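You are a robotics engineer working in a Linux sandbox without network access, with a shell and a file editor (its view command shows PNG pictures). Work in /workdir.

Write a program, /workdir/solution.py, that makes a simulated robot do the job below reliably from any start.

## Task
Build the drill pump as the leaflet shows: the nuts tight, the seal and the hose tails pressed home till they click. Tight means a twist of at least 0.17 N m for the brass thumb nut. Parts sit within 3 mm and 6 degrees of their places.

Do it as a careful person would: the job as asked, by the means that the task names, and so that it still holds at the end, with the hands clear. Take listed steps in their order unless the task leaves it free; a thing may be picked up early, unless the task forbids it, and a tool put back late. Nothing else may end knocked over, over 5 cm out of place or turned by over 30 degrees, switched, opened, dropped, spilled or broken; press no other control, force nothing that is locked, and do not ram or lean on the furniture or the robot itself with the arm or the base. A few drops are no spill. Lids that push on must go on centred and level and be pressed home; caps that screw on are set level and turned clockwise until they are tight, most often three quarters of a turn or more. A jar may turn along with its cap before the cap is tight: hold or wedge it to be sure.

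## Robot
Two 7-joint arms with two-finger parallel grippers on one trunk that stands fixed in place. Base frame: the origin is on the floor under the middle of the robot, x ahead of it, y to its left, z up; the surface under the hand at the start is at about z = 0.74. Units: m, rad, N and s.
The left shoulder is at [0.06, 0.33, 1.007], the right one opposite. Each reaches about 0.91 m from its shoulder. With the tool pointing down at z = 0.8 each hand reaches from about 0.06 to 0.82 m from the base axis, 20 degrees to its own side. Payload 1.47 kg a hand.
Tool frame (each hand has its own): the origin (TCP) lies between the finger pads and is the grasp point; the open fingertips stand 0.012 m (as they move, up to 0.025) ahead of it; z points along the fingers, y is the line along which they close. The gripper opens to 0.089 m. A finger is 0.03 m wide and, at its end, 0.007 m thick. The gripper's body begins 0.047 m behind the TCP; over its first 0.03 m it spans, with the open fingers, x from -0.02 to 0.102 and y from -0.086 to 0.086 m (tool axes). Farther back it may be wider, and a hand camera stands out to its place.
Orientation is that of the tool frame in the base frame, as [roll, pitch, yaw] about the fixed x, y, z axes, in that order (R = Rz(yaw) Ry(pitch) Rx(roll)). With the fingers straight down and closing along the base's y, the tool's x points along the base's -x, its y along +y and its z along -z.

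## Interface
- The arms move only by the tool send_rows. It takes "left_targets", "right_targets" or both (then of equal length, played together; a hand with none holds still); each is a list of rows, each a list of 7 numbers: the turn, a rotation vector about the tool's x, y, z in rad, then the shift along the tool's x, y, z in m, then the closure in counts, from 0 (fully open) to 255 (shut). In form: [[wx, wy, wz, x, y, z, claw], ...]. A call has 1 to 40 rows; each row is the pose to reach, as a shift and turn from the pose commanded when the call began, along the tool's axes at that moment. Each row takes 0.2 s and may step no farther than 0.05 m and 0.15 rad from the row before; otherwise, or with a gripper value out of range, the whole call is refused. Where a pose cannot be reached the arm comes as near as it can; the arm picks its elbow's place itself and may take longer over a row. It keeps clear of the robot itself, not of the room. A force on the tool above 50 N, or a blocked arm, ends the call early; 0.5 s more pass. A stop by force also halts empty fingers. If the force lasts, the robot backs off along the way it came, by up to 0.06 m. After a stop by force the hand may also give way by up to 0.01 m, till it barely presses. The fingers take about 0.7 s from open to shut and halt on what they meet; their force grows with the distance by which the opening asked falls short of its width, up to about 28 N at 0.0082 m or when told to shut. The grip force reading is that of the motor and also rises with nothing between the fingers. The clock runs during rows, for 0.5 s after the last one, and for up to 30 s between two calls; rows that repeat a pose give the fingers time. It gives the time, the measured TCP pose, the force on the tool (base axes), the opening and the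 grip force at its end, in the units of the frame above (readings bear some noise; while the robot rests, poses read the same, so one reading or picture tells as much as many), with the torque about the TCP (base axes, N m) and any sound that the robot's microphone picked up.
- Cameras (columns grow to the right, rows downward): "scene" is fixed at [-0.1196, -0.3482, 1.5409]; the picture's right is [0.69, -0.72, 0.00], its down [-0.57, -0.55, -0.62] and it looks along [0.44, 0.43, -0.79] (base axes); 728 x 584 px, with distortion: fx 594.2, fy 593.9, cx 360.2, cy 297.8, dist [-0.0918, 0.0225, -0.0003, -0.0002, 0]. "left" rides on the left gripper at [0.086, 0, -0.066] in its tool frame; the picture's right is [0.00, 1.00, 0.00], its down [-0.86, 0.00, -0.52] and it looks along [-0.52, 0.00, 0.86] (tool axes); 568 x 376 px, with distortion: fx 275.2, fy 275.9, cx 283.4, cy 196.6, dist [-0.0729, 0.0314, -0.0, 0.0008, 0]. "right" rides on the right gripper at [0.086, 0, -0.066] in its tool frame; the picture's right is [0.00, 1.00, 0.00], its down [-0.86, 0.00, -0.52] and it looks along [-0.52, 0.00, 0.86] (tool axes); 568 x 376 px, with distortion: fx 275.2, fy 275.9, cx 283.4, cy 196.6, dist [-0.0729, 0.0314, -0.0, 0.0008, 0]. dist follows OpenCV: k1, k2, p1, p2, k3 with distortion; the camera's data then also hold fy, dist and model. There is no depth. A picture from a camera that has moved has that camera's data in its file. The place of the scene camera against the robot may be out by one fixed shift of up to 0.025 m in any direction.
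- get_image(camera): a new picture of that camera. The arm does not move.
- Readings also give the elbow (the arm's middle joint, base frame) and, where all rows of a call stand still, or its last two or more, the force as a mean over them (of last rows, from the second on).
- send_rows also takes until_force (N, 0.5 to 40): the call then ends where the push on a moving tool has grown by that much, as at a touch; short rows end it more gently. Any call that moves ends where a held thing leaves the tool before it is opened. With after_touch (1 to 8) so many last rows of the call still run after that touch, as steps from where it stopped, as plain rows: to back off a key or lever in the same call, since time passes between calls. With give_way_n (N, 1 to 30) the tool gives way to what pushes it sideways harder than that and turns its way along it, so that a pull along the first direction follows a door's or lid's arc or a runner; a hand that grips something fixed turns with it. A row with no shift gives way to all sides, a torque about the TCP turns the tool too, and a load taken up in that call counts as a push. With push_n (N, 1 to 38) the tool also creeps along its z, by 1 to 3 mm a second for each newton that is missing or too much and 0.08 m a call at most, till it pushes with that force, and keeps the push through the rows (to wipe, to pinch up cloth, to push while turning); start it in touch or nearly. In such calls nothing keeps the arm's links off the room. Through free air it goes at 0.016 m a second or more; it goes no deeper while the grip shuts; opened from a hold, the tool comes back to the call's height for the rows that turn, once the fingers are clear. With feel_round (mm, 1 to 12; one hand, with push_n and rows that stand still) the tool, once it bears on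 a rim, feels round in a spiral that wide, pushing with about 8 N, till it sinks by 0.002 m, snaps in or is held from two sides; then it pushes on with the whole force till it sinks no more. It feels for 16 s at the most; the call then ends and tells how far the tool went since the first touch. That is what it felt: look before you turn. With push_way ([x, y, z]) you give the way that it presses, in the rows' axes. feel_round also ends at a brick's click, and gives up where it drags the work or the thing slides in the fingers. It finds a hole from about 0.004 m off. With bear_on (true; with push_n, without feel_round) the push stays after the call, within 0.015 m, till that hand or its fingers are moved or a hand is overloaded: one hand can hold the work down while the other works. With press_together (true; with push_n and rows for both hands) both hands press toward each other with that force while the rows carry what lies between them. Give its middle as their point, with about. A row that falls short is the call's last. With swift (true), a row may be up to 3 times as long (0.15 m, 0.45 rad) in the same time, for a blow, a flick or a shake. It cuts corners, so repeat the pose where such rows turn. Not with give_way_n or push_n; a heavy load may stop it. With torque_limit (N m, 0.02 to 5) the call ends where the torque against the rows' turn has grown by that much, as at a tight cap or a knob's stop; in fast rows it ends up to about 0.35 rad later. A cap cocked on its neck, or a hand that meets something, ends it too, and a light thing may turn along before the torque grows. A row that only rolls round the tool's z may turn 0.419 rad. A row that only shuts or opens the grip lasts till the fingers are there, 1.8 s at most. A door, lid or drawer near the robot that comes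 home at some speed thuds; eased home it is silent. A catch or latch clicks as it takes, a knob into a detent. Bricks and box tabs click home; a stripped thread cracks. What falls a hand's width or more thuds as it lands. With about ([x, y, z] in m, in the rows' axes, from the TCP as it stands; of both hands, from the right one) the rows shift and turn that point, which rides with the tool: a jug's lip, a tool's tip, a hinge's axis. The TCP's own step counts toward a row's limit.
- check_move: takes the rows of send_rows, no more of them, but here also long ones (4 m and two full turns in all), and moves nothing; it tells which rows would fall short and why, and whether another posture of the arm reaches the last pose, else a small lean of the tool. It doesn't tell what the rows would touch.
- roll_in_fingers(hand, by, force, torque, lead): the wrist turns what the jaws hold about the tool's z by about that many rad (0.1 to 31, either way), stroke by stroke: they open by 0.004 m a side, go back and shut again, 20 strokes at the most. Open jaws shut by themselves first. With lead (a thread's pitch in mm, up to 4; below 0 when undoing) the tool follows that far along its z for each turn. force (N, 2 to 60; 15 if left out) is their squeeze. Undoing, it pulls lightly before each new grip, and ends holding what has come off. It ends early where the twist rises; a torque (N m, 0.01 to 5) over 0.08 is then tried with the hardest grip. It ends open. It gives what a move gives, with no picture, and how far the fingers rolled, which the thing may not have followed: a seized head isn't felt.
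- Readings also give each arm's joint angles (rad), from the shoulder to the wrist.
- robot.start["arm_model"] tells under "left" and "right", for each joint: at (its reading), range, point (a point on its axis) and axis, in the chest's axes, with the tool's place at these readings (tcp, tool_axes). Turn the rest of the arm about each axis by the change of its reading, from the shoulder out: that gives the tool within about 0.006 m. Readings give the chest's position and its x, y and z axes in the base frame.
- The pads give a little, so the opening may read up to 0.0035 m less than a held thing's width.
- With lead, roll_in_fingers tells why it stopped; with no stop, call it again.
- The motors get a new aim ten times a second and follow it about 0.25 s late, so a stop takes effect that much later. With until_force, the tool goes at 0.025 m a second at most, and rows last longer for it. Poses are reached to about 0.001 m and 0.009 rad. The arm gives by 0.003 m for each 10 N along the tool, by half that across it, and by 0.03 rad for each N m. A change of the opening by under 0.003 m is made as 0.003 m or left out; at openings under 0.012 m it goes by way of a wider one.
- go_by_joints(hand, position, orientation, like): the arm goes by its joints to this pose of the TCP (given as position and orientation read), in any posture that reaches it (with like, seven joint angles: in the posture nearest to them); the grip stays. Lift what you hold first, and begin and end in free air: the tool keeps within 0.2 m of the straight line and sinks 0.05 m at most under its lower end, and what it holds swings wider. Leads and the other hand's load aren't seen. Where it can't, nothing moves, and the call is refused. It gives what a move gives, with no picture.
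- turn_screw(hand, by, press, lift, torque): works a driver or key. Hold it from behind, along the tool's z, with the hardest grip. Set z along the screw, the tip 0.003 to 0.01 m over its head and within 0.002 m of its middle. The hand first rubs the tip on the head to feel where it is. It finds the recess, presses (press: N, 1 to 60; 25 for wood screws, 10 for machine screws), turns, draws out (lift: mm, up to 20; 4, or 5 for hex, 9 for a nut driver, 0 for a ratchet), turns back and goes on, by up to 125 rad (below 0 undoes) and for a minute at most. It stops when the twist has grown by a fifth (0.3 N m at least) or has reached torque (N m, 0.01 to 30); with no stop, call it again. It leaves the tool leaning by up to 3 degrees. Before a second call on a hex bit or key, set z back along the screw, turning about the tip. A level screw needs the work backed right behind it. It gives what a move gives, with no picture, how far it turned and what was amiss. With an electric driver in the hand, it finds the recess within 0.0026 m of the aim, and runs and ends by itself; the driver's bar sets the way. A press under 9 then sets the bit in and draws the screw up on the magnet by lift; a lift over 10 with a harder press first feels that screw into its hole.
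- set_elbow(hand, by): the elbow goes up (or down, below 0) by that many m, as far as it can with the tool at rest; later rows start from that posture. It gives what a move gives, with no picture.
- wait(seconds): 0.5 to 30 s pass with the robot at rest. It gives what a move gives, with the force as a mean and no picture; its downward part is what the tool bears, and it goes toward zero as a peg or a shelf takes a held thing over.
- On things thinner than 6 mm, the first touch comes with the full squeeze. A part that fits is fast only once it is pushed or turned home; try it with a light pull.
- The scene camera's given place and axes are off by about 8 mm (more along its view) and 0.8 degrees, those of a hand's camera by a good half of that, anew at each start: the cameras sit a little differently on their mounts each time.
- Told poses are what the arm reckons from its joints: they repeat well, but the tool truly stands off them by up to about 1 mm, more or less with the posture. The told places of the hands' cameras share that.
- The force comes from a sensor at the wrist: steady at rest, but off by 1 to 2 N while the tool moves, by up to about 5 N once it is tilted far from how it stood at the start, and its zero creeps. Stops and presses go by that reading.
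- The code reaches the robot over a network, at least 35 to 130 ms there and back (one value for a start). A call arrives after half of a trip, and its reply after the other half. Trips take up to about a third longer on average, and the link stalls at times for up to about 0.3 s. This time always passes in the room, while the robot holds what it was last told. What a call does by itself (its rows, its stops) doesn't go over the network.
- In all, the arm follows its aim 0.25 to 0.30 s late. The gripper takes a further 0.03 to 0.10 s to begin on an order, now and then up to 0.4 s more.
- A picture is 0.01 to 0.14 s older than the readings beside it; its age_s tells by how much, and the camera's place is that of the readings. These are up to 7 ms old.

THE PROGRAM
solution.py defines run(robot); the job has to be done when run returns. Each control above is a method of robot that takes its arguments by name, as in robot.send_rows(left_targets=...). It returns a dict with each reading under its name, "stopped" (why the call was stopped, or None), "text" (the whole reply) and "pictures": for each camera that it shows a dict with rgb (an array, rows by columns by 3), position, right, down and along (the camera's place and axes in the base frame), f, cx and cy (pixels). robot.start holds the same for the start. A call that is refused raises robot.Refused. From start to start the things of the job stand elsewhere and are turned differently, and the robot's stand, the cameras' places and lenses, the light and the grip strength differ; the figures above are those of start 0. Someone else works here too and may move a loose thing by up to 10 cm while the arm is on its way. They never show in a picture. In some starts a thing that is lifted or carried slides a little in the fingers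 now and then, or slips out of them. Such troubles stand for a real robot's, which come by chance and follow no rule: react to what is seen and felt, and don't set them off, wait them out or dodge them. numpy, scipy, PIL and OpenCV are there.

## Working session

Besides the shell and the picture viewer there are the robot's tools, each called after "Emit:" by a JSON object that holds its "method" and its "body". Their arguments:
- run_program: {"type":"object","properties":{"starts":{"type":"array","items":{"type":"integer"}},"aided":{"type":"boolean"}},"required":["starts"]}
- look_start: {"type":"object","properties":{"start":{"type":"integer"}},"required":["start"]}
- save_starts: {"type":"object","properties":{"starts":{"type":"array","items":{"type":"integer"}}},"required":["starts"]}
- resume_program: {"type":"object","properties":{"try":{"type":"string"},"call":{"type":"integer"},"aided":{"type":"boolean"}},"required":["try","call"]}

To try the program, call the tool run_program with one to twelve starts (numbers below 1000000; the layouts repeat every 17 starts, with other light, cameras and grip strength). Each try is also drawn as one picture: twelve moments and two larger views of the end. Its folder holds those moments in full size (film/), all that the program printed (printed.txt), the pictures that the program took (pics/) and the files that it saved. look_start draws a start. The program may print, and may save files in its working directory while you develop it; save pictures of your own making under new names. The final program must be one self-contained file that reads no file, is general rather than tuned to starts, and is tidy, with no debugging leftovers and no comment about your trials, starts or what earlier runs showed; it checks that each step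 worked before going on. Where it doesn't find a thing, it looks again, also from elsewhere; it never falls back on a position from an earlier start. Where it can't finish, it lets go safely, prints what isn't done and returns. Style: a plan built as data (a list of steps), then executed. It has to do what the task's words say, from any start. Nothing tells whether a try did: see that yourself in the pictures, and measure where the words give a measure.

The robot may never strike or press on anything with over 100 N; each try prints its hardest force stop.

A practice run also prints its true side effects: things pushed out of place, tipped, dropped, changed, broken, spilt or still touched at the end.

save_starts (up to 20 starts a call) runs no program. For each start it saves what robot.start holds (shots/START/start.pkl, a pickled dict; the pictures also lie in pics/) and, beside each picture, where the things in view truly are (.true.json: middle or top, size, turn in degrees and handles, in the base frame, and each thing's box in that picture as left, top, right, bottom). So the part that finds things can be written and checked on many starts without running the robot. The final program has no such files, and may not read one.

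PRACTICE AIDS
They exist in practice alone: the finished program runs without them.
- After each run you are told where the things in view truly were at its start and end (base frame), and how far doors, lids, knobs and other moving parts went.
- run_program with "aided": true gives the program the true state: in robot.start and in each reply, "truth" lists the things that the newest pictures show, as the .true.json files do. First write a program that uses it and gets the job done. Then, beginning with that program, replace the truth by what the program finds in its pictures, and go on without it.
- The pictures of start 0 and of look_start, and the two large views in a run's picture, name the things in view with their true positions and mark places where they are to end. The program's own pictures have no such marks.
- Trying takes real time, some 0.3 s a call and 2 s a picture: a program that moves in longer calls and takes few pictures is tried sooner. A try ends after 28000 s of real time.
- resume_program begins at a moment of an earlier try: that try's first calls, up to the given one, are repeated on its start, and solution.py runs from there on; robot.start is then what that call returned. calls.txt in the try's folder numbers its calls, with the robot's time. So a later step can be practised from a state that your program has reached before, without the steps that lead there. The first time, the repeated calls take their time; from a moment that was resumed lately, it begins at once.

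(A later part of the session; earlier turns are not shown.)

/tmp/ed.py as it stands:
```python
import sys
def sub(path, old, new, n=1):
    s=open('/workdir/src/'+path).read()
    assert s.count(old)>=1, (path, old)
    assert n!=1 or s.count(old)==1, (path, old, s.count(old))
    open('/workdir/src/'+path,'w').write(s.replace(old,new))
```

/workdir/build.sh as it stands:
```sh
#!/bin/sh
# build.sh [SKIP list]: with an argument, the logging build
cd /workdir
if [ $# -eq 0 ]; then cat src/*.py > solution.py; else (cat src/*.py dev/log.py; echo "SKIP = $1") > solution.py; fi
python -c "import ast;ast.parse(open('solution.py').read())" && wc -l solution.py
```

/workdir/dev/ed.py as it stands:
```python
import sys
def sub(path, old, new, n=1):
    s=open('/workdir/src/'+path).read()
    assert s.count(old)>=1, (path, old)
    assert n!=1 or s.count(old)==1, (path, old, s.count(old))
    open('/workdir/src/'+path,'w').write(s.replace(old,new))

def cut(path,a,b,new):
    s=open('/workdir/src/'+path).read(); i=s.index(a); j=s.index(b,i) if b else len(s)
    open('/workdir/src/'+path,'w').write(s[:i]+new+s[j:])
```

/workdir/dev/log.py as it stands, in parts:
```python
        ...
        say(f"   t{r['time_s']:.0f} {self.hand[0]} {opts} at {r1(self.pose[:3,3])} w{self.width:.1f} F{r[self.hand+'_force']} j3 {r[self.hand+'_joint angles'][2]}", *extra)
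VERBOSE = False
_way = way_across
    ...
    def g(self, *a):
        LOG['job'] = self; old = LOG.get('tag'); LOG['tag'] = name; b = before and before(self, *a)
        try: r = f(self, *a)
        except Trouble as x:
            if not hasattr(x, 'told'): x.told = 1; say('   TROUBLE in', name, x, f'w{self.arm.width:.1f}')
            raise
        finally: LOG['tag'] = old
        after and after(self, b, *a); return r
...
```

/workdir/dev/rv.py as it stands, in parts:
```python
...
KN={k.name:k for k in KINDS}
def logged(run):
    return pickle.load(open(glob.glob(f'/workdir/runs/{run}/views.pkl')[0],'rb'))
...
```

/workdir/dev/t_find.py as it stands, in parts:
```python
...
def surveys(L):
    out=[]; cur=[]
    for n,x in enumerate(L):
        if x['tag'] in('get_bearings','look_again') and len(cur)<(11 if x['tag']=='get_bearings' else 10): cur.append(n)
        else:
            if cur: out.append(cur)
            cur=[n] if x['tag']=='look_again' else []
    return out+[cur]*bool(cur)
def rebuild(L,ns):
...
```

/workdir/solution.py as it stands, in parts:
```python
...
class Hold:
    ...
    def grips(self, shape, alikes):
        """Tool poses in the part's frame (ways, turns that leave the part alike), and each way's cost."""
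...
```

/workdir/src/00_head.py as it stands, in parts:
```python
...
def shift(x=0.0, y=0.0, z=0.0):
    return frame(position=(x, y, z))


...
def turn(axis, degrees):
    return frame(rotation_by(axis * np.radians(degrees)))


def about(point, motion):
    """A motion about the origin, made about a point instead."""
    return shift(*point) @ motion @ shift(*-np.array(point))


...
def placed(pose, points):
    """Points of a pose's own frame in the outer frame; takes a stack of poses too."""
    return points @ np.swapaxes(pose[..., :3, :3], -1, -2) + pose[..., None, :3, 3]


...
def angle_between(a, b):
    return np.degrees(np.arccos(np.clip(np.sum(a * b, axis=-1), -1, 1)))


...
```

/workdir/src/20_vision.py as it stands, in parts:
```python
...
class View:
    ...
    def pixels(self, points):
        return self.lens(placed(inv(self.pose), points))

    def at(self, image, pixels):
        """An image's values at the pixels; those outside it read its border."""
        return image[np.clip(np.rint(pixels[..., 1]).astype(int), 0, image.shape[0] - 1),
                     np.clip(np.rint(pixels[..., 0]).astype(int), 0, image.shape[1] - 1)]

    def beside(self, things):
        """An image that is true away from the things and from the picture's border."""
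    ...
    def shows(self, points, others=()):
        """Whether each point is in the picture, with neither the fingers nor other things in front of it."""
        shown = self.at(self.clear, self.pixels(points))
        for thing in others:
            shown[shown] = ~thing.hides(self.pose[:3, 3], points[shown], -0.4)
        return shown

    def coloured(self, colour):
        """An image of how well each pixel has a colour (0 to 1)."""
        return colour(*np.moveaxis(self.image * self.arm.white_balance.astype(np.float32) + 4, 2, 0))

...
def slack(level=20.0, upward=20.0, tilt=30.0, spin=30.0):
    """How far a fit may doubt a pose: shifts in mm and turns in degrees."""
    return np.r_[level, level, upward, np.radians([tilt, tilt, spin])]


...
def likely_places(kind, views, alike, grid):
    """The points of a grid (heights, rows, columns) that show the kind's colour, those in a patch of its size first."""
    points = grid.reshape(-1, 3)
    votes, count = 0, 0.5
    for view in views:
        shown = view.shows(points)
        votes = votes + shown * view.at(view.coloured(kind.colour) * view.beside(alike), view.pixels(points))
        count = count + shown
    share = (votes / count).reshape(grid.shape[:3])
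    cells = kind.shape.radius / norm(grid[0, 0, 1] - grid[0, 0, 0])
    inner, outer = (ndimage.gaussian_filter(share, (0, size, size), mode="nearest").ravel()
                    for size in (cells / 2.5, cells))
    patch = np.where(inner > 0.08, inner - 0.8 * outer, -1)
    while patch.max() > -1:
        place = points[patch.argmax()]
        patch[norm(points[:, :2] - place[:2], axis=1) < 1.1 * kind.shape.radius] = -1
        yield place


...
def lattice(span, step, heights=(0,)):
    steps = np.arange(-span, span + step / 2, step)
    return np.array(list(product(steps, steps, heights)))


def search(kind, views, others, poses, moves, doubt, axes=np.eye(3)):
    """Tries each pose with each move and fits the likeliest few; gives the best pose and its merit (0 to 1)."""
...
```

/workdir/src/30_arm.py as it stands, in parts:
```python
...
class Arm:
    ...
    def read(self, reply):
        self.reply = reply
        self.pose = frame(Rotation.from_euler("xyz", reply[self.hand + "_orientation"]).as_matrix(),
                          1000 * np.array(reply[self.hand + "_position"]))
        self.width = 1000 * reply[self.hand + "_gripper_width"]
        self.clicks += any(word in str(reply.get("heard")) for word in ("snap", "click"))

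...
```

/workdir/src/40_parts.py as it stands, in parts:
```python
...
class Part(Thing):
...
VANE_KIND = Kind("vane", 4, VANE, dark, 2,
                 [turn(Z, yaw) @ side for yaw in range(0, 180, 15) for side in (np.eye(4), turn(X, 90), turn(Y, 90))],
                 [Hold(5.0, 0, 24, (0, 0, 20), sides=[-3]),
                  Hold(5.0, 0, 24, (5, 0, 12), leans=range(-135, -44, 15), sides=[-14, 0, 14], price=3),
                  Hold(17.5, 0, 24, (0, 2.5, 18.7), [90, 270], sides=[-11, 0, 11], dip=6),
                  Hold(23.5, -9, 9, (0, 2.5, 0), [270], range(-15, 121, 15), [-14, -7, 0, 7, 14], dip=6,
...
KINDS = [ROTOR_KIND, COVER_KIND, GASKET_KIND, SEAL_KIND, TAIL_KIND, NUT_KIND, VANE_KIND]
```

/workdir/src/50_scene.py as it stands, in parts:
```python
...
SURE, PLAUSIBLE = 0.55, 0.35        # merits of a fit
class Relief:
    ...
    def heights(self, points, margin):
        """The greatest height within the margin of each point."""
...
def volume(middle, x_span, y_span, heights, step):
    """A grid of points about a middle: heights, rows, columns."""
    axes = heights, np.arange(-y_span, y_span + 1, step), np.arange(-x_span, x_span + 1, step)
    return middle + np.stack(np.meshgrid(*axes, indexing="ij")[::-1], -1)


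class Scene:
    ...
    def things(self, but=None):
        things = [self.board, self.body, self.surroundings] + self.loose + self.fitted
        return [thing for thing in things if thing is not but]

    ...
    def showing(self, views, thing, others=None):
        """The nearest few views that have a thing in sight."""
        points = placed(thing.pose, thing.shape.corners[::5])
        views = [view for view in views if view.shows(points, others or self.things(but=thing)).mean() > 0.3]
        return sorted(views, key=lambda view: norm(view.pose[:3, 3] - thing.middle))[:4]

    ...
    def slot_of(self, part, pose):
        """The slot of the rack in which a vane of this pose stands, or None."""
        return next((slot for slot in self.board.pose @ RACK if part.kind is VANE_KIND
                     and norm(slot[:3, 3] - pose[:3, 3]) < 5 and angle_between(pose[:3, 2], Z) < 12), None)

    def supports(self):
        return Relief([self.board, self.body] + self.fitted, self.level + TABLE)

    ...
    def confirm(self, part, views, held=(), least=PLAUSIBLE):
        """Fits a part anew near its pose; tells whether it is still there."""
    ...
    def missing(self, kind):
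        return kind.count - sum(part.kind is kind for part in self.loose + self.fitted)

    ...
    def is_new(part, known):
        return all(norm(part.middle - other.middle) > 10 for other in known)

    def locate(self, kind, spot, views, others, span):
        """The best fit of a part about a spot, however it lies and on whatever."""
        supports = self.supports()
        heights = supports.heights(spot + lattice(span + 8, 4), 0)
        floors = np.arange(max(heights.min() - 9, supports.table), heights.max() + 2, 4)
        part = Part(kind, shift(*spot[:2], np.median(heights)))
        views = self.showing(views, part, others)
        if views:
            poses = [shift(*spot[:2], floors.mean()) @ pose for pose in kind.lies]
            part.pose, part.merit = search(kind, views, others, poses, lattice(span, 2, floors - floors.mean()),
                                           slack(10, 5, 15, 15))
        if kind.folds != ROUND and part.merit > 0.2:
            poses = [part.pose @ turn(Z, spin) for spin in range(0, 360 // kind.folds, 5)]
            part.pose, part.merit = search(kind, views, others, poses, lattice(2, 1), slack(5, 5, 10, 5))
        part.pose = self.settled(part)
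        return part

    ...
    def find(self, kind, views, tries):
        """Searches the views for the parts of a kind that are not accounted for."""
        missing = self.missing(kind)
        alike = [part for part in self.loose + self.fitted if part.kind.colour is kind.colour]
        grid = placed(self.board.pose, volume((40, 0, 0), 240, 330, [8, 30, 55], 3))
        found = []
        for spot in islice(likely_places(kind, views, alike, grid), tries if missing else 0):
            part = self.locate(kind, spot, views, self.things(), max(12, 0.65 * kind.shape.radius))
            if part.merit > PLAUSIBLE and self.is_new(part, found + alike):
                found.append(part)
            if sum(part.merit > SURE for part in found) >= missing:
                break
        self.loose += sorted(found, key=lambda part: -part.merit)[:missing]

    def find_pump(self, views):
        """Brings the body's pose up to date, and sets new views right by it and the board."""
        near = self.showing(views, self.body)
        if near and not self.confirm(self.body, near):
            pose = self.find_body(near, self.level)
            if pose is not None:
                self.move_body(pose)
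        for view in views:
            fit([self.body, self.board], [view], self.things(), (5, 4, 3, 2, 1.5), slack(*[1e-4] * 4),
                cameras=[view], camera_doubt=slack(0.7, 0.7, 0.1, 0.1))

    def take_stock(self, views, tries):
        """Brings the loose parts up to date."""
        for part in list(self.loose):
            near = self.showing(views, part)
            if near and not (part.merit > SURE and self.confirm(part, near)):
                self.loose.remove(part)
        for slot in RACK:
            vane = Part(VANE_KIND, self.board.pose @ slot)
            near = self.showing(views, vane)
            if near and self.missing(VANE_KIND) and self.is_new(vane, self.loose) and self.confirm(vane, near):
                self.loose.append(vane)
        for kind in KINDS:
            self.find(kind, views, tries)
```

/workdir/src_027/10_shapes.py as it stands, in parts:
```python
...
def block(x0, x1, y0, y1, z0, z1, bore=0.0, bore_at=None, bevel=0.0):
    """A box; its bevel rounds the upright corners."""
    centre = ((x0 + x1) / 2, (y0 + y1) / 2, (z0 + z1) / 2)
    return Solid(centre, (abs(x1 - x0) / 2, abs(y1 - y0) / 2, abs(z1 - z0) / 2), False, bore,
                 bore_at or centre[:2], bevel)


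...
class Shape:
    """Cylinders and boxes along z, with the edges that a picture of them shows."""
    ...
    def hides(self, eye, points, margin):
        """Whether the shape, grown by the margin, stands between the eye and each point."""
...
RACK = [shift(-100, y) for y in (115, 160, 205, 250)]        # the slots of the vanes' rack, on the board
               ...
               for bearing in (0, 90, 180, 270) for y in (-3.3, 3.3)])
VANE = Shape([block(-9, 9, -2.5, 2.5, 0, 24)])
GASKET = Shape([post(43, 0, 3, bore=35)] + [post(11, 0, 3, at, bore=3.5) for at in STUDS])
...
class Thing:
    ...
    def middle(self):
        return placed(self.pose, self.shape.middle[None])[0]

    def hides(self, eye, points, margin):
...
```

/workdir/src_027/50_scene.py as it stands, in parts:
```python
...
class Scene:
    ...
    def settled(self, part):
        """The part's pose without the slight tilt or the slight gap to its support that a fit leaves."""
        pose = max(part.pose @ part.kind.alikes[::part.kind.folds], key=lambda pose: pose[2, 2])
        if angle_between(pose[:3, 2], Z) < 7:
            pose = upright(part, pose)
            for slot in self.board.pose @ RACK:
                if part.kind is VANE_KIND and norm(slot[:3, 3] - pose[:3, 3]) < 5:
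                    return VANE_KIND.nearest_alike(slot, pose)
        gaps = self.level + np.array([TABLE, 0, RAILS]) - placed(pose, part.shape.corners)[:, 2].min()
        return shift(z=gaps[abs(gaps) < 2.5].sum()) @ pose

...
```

View /workdir/v/a.png

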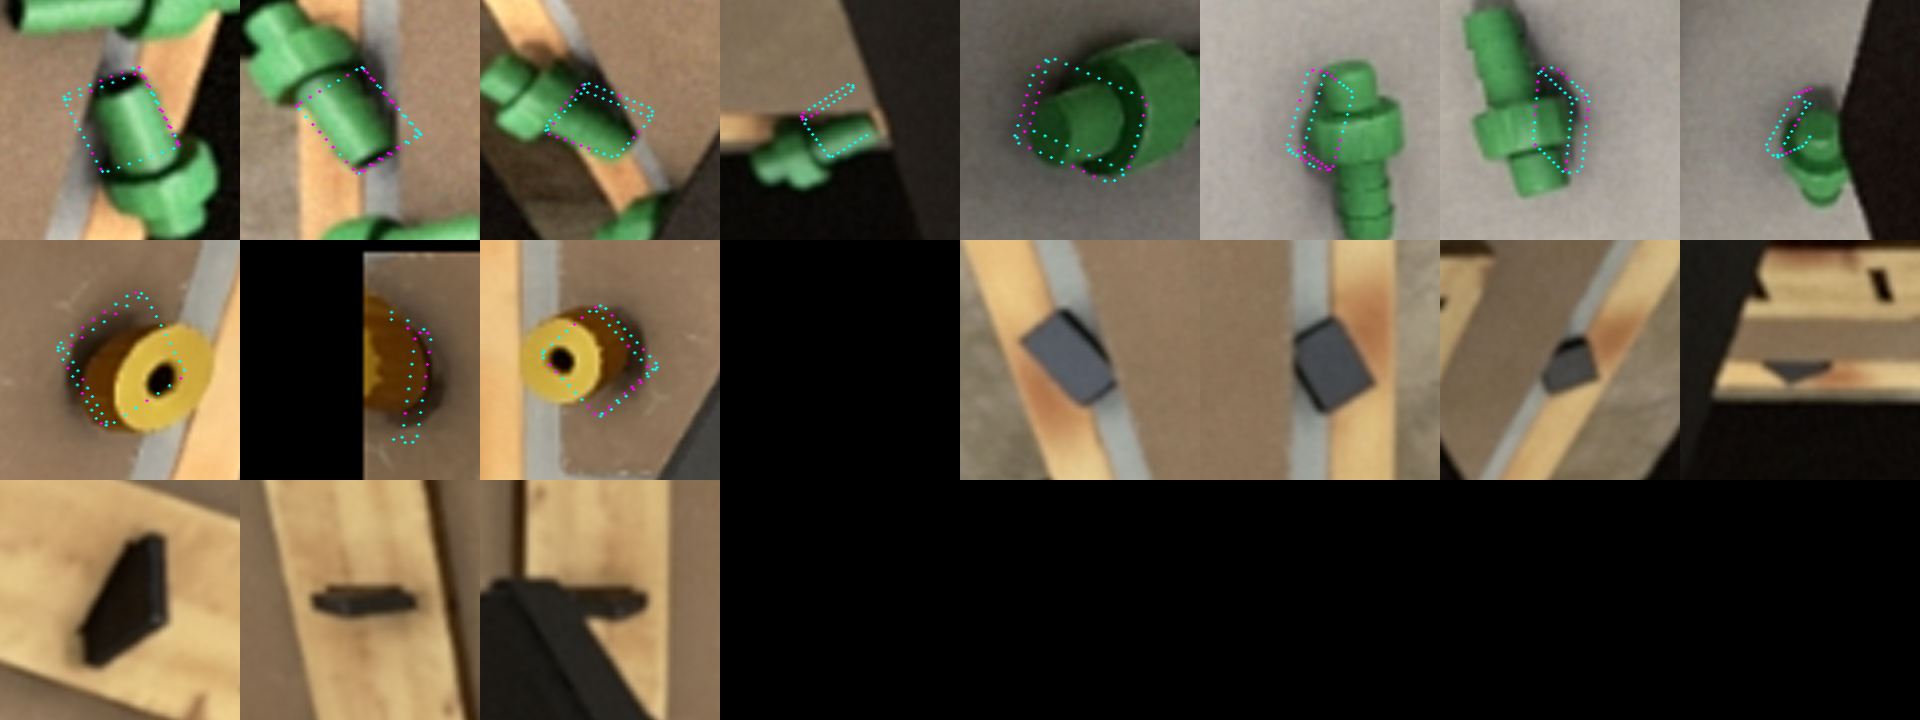

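```bash
cd /workdir; cat > dev/e1.py <<'E'
exec(open('/workdir/dev/ed.py').read())
S='50_scene.py'
sub(S,'''        floors = np.arange(max(heights.min() - 9, supports.table), heights.max() + 2, 4)''','''        floors = np.arange(min(heights.min(), self.level), heights.max() + 2, 4)''')
sub(S,'''    def locate(self''','''    def is_covered(self, part):
        """Whether a part would lie under a loose one, as a shadow does."""
        core = placed(part.pose, part.shape.core)
        return any(other.hides(part.middle + 500 * Z, core, 1).mean() > 0.2 for other in self.loose)

    def locate(self''')
sub(S,"[8, 30, 55], 3))","[-5, 8, 30, 55], 3))")
sub(S,"and self.is_new(part, found + alike):","and self.is_new(part, found + alike) and not self.is_covered(part):")
cut(S,'        for slot in RACK:','        for kind in KINDS:','''        for slot in self.board.pose @ RACK:
            self.find_in_rack(Part(VANE_KIND, slot), views)
''')
sub(S,'''    def find_pump(self''','''    def find_in_rack(self, vane, views):
        """Looks for a vane in a slot of the rack, upright or cocked."""
        near = self.showing(views, vane)
        if near and self.missing(VANE_KIND) and self.is_new(vane, self.loose):
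            poses = [vane.pose @ about(VANE.middle, turn(Y, tilt)) for tilt in range(-90, 90, 12)]
            self.confirm(vane, near)
            if vane.merit < SURE:
                pose, merit = search(VANE_KIND, near, self.things(), poses, lattice(6, 1.5, range(0, 9, 2)),
                                     slack(3, 3, 8, 2))
                if merit > max(SURE - 0.1, vane.merit + 0.05):
                    vane.pose, vane.merit = pose, merit
            if vane.merit > PLAUSIBLE:
                self.loose.append(vane)

    def find_pump(self''')
E
python dev/e1.py; cat > dev/t_vane.py <<'E'
# vanes in the logged surveys: found against true
exec(open('/workdir/dev/t_find.py').read())
if os.environ.get('W'):
    w,h=map(float,os.environ['W'].split()); s=Shape([block(-w/2,w/2,-2.5,2.5,0,h)]); VANE.__dict__.update(s.__dict__)
bad=n=0; M=[]
for run in sorted(sum((glob.glob('/workdir/runs/'+a+'*') for a in sys.argv[1:]),[])):
    L=logged(run.split('/')[-1]); last=None
    for ns in surveys(L)[1:]:
        r=rebuild(L,ns)
        if r is None: continue
        sc,V,T=r; tv=[t for t in T if 'vane' in t['name'] and t['centre'][2]<.775 and t['centre'][2]>.7]
        key=str(sorted(np.round(t['centre'],2).tolist() for t in tv))
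        if key==last: continue
        last=key; t0=time.time(); sc.loose=[Part(KN[k],p) for k,p in L[ns[0]]['loose'] if k!='vane']
        for p in sc.loose: p.merit=1
        sc.find_pump(V); sc.take_stock(V,12); line=''; vs=[p for p in sc.loose if p.kind is VANE_KIND]
        for t in tv:
            c=1000*np.array(t['centre']); p=min(vs,key=lambda p:norm(p.middle-c),default=None); n+=1
            if p is None or norm(p.middle-c)>10: line+=f" MISS{np.round(placed(inv(sc.board.pose),c[None])[0]).astype(int).tolist()}t{t['tilt']}"; bad+=1; continue
            vs.remove(p); tilt=angle_between(p.pose[:3,2],Z); dt=min(abs(tilt-t['tilt']),abs(180-tilt-t['tilt']))
            if sc.slot_of(p,p.pose) is None or dt>8: M.append(p.merit); line+=f" [m{p.merit:.2f} d{np.round(p.middle-c).astype(int).tolist()} t{tilt:.0f}/{t['tilt']}]"
        for p in vs: line+=f" FALSE{np.round(placed(inv(sc.board.pose),p.middle[None])[0]).astype(int).tolist()}m{p.merit:.2f}"
        print(run[-11:],ns[0],line,'%.0fs'%(time.time()-t0),flush=True)
print('missed',bad,'of',n,'mean merit',np.mean(M))
E
export OMP_NUM_THREADS=1; (timeout 570 python dev/t_vane.py 028 > /tmp/a.txt 2>&1 &  timeout 570 python dev/t_vane.py 029 > /tmp/b.txt 2>&1; wait); cat /tmp/a.txt /tmp/b.txt
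```

```text
/028_start1 12  5s
/028_start2 12  7s
/028_start2 26  [m0.75 d[0, 0, 3] t91/90] 6s
/028_start2 40  [m0.74 d[0, 0, 1] t90/90] [m0.52 d[1, -1, 2] t21/121] 9s
/028_start2 54  [m0.75 d[0, 0, 1] t90/90] 9s
/028_start3 12  6s
/028_start3 26  [m0.60 d[1, 0, 1] t90/90] 10s
/028_start3 51  MISS[-150, 197, 11]t180 [m0.57 d[1, 0, 1] t90/90] FALSE[219, -174, 1]m0.47 12s
/028_start3 65  MISS[-140, 203, 8]t90 [m0.62 d[0, 0, 1] t90/90] 11s
/028_start3 95  [m0.59 d[2, 1, -1] t0/90] [m0.58 d[0, -1, 2] t83/90] MISS[-146, 239, 8]t90 10s
/028_start3 105  [m0.61 d[0, 1, 1] t90/90] [m0.62 d[0, 0, 1] t90/90] MISS[-150, 206, 1]t90 7s
/028_start3 115  [m0.77 d[-1, 1, 1] t90/90] [m0.65 d[0, 1, 1] t90/90] 7s
/028_start3 122  [m0.59 d[-1, 1, -1] t84/90] [m0.63 d[1, 0, 1] t90/90] 10s
/028_start6 12  9s
/028_start6 26  [m0.72 d[0, -1, 2] t90/90] 6s
/028_start6 40  [m0.52 d[-1, 1, 2] t44/50] [m0.63 d[0, 0, 5] t94/90] 6s
/028_start6 54  [m0.57 d[0, 0, 2] t41/50] [m0.67 d[0, 0, 2] t90/90] 6s
/028_start6 106  [m0.69 d[-1, 2, 2] t90/90] MISS[-38, 113, 0]t90 FALSE[-59, 326, 0]m0.37 11s
/028_start6 117  [m0.66 d[-1, 1, 2] t90/90] [m0.75 d[-1, -1, 2] t90/90] 7s
/028_start6 131  [m0.66 d[-1, 0, 5] t86/90] [m0.69 d[1, -1, 2] t90/90] 6s
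/028_start7 12  12s
/028_start7 26  [m0.60 d[0, 0, 1] t90/90] 8s
/028_start7 40  [m0.57 d[1, 0, 1] t90/90] [m0.61 d[0, 0, 1] t90/90] 9s
/028_start7 54  [m0.68 d[0, 1, 1] t90/90] [m0.61 d[0, 0, 1] t90/90] 7s
/028_start7 64  [m0.67 d[0, 0, 1] t90/90] [m0.62 d[0, 0, 1] t90/90] 7s
/028_start8 12  8s
/028_start8 37  MISS[-162, 160, 9]t90 FALSE[245, -283, -13]m0.42 11s
/028_start8 51  MISS[-158, 202, 2]t90 MISS[-162, 159, 9]t90 FALSE[251, -293, -22]m0.40 9s
/028_start8 65  MISS[-156, 204, 2]t90 [m0.72 d[-1, -1, 0] t90/90] FALSE[-61, 326, -5]m0.39 10s
/028_start8 80  MISS[-157, 203, 2]t90 FALSE[103, 319, -10]m0.38 11s
missed 10 of 87 mean merit 0.6428828971976588
/029_start1 15  [m0.57 d[0, 1, 0] t0/180] 10s
/029_start1 29  [m0.67 d[-1, 0, 1] t90/90] [m0.59 d[-1, 1, 0] t0/180] 9s
/029_start1 43  [m0.66 d[-2, 1, 0] t100/90] [m0.64 d[-1, 0, 1] t90/90] 7s
/029_start1 61  [m0.67 d[-1, 0, 1] t90/90] 8s
/029_start2 15  [m0.60 d[-1, 0, 1] t0/180] 7s
/029_start2 30  [m0.60 d[0, 0, 1] t0/180] [m0.75 d[0, 0, 1] t90/90] 7s
/029_start2 45  [m0.58 d[-1, 0, 1] t0/180] [m0.78 d[-1, 0, 4] t84/90] 7s
/029_start2 56  [m0.63 d[0, 0, 1] t0/180] [m0.74 d[-1, -1, 1] t90/90] 8s
/029_start2 70  [m0.75 d[0, 0, 1] t90/90] 6s
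/029_start3 15  [m0.67 d[-1, 1, 1] t90/90] 12s
/029_start3 29  [m0.66 d[-1, 0, 1] t90/90] 12s
/029_start3 43  MISS[-101, 213, 10]t90 10s
/029_start3 59  FALSE[246, -320, -3]m0.41 14s
/029_start6 15  [m0.37 d[-6, 1, -7] t0/0] 5s
/029_start6 52  [m0.62 d[1, 0, 1] t79/107] 7s
/029_start6 67  MISS[-38, 250, 10]t180 [m0.54 d[0, 0, 1] t78/107] 9s
/029_start6 86  MISS[-40, 250, 10]t180 10s
/029_start6 97  [m0.60 d[0, 0, 2] t0/180] 8s
/029_start7 15  [m0.54 d[3, 0, -1] t35/49] 6s
/029_start7 29  [m0.56 d[-1, 0, -1] t43/49] MISS[-110, 181, 11]t90 FALSE[244, -284, -7]m0.41 11s
/029_start7 42  [m0.55 d[-1, 0, -1] t45/49] MISS[-109, 181, 11]t90 9s
/029_start7 74  [m0.48 d[-1, 0, -2] t45/49] [m0.57 d[1, 1, 0] t90/90] 11s
/029_start7 91  [m0.54 d[0, 0, -1] t45/49] 5s
/029_start8 15  9s
/029_start8 29  [m0.76 d[0, 1, 0] t90/90] 10s
/029_start8 43  [m0.72 d[0, 0, 0] t90/90] FALSE[-59, 329, -5]m0.37 11s
/029_start8 62  FALSE[244, -283, -12]m0.46 12s
missed 5 of 59 mean merit 0.6219032639085048
```

```bash
cd /workdir; cat > dev/t_rank.py <<'E'
exec(open('/workdir/dev/t_find.py').read())
import os.path
CASES=[]
for run in sorted(glob.glob('/workdir/runs/02[89]*')):
    L=logged(run.split('/')[-1]); last=None
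    for ns in surveys(L)[1:]:
        r=rebuild(L,ns)
        if r is None: continue
        sc,V,T=r; tv=[1000*np.array(t['centre']) for t in T if 'vane' in t['name'] and .7<t['centre'][2]<.775]
        key=str(sorted(np.round(c,-1).tolist() for c in tv))
        if key==last: continue
        last=key; sc.loose=[Part(KN[k],p) for k,p in L[ns[0]]['loose'] if k!='vane']
        slots=(sc.board.pose@RACK)[:,:3,3]; inrack=[c for c in tv if norm(slots[:,:2]-c[:2],axis=1).min()<4]
        sc.loose+=[Part(VANE_KIND,shift(*c-(0,0,12))) for c in inrack]
        tv=[c for c in tv if not any(c is d for d in inrack)]
        if tv: CASES.append((run[-10:]+' %d'%ns[0],sc,V,tv))
def ranks(places):
    out=[]
    for name,sc,V,tv in CASES:
        P=np.array(list(islice(places(sc,V),40)))
        for c in tv:
            d=norm(P[:,:2]-c[:2],axis=1); k=int(np.argmax(d<12)) if (d<12).any() else 99; out.append(k)
    out=np.array(out); return f'n{len(out)} <3:{(out<3).sum()} <6:{(out<6).sum()} <12:{(out<12).sum()} <24:{(out<24).sum()} <40:{(out<40).sum()}'
def variant(heights,all_parts=False,power=1,k_out=.8,size=2.5,colour=None):
    def places(sc,V):
        kind=VANE_KIND; grid=placed(sc.board.pose, volume((40, 0, 0), 240, 330, heights, 3))
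        alike=[p for p in sc.loose+sc.fitted if all_parts or p.kind.colour is kind.colour]+[sc.body]*all_parts
        points = grid.reshape(-1, 3); votes, count = 0, 0.5
        for view in V:
            shown = view.shows(points)
            votes = votes + shown * view.at(view.coloured(colour or kind.colour) * view.beside(alike), view.pixels(points)); count = count + shown
        share = (votes / count).reshape(grid.shape[:3])**power
        cells = kind.shape.radius / 3
        inner, outer = (ndimage.gaussian_filter(share, (0, s, s), mode="nearest").ravel() for s in (cells / size, cells))
        patch = np.where(inner > 0.02, inner - k_out * outer, -1)
        while patch.max() > -1:
            place = points[patch.argmax()]; patch[norm(points[:, :2] - place[:2], axis=1) < 1.1 * kind.shape.radius] = -1
            yield place
    return places
if sys.argv[0].endswith('t_rank.py'):
    for a in sys.argv[1:]: print(a,ranks(eval('variant(%s)'%a)),flush=True)
E
export OMP_NUM_THREADS=1; (timeout 570 python dev/t_rank.py "[-5,8,30,55]" "[-7,4,13]" "[-7,4,13],True" "[-7,4,13],True,2" > /tmp/a.txt 2>&1 &  timeout 570 python dev/t_rank.py "[-7,4,13],True,1,1.3" "[-7,4,13],True,1,1.3,5" "[-7,4,13],True,2,1.3,5" "[-7,4,13],True,1,2,5"> /tmp/b.txt 2>&1; wait); cat /tmp/a.txt /tmp/b.txt
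```

```text
[-5,8,30,55] n69 <3:42 <6:49 <12:53 <24:62 <40:67
[-7,4,13] n69 <3:41 <6:48 <12:50 <24:63 <40:67
[-7,4,13],True n69 <3:38 <6:45 <12:48 <24:63 <40:67
[-7,4,13],True,2 n69 <3:10 <6:16 <12:28 <24:40 <40:55
[-7,4,13],True,1,1.3 n69 <3:65 <6:67 <12:67 <24:68 <40:68
[-7,4,13],True,1,1.3,5 n69 <3:60 <6:66 <12:67 <24:67 <40:67
[-7,4,13],True,2,1.3,5 n69 <3:54 <6:56 <12:60 <24:65 <40:67
[-7,4,13],True,1,2,5 n69 <3:52 <6:66 <12:67 <24:68 <40:68
```

```bash
cd /workdir; sed -i 's/patch = np.where(inner > 0.08, inner - 0.8 \* outer, -1)/patch = np.where(inner > 0.05, inner - 1.3 * outer, -1)/' src/20_vision.py; export OMP_NUM_THREADS=1; (timeout 570 python dev/t_rank.py "[-5,8,30,55],False,1,1.3" "[-5,8,30,55],True,1,1.3"  > /tmp/a.txt 2>&1;  N=1 timeout 400 python dev/t_find.py 027 029 >> /tmp/a.txt 2>&1 &  N=1 timeout 570 python dev/t_find.py 026 028 025 > /tmp/b.txt 2>&1; wait); cat /tmp/a.txt /tmp/b.txt
```

```text
[-5,8,30,55],False,1,1.3 n69 <3:62 <6:67 <12:67 <24:67 <40:68
[-5,8,30,55],True,1,1.3 n69 <3:67 <6:67 <12:67 <24:68 <40:68
/027_start0 0  22s
027_start13 0  25s
027_start14 0  15s
/027_start4 0  20s
/027_start5 0  17s
/027_start9 0  11s
/029_start1 0  14s
/029_start2 0  12s
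/029_start3 0  18s
/029_start6 0  15s
/029_start7 0  20s
/029_start8 0  14s
025_start13 0  27s
025_start14 0  16s
/025_start4 0  19s
/025_start5 0  19s
/026_start0 0  17s
026_start13 0  25s
026_start14 0  13s
/026_start5 0  15s
/028_start1 0  14s
/028_start2 0  14s
/028_start3 0  22s
/028_start6 0  19s
/028_start7 0  25s
/028_start8 0  14s
```

```bash
cd /workdir; export OMP_NUM_THREADS=1; (W="17.3 23.6" timeout 570 python dev/t_vane.py 029 028_start8 028_start3 > /tmp/a.txt 2>&1 &  timeout 570 python dev/t_vane.py 029 028_start8 028_start3 > /tmp/b.txt 2>&1; wait); grep -h 'MISS\|FALSE\|missed' /tmp/a.txt /tmp/b.txt
```

```text
/028_start3 95  [m0.61 d[0, 1, 0] t90/90] [m0.58 d[-1, 1, 0] t90/90] MISS[-146, 239, 8]t90 7s
/028_start3 105  [m0.65 d[0, 1, 0] t90/90] [m0.62 d[0, 0, 0] t90/90] MISS[-150, 206, 1]t90 5s
/029_start3 43  [m0.64 d[0, 0, 0] t100/90] FALSE[164, -316, 12]m0.54 17s
/029_start3 59  FALSE[240, -276, -6]m0.43 18s
/029_start8 15  FALSE[244, -280, -12]m0.42 16s
/029_start8 29  [m0.75 d[0, 1, 0] t90/90] FALSE[207, -197, 4]m0.44 14s
/029_start8 43  [m0.75 d[0, 1, 0] t90/90] FALSE[68, -232, 10]m0.36 15s
/029_start8 62  FALSE[237, -296, -3]m0.36 16s
missed 2 of 96 mean merit 0.6646970180161917
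/028_start3 95  [m0.59 d[2, 1, -1] t0/90] [m0.58 d[0, -1, 2] t83/90] MISS[-146, 239, 8]t90 7s
/028_start3 105  [m0.61 d[0, 1, 1] t90/90] [m0.62 d[0, 0, 1] t90/90] MISS[-150, 206, 1]t90 6s
/029_start3 43  [m0.65 d[0, 1, 1] t90/90] FALSE[159, -309, 10]m0.58 16s
/029_start3 59  FALSE[249, -283, -16]m0.39 19s
/029_start8 15  FALSE[246, -281, -13]m0.42 15s
/029_start8 29  [m0.76 d[0, 1, 0] t90/90] FALSE[242, -285, -10]m0.39 14s
/029_start8 43  [m0.72 d[0, 0, 0] t90/90] FALSE[253, -293, -20]m0.42 15s
/029_start8 62  FALSE[236, -293, -1]m0.39 16s
missed 2 of 96 mean merit 0.635183936882773
```

```bash
cd /workdir; sed -i 's/VANE = Shape(\[block(-9, 9, -2.5, 2.5, 0, 24)\])/VANE = Shape([block(-8.7, 8.7, -2.5, 2.5, 0, 23.7)])/' src/10_shapes.py; sed -i 's/^VERBOSE = False/VERBOSE = False/' dev/log.py; ./build.sh "[]"; python -c "
exec(open('solution.py').read().split('# ---- development logging')[0])
for k in KINDS: print(k.name,[(h.width,g[0].shape[:2]) for h,g in k.grips.items()])"
```

```text
1797 solution.py
rotor [(10.0, (216, 4)), (56.0, (76, 4))]
cover [(27.0, (56, 3))]
gasket [(10.6, (8, 3))]
seal [(34.0, (321, 24))]
hose tail [(13.4, (188, 24)), (24.6, (372, 24))]
thumb nut [(24.0, (376, 24))]
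vane [(5.0, (65, 4)), (5.0, (78, 4)), (17.5, (440, 4)), (23.5, (192, 4))]
```

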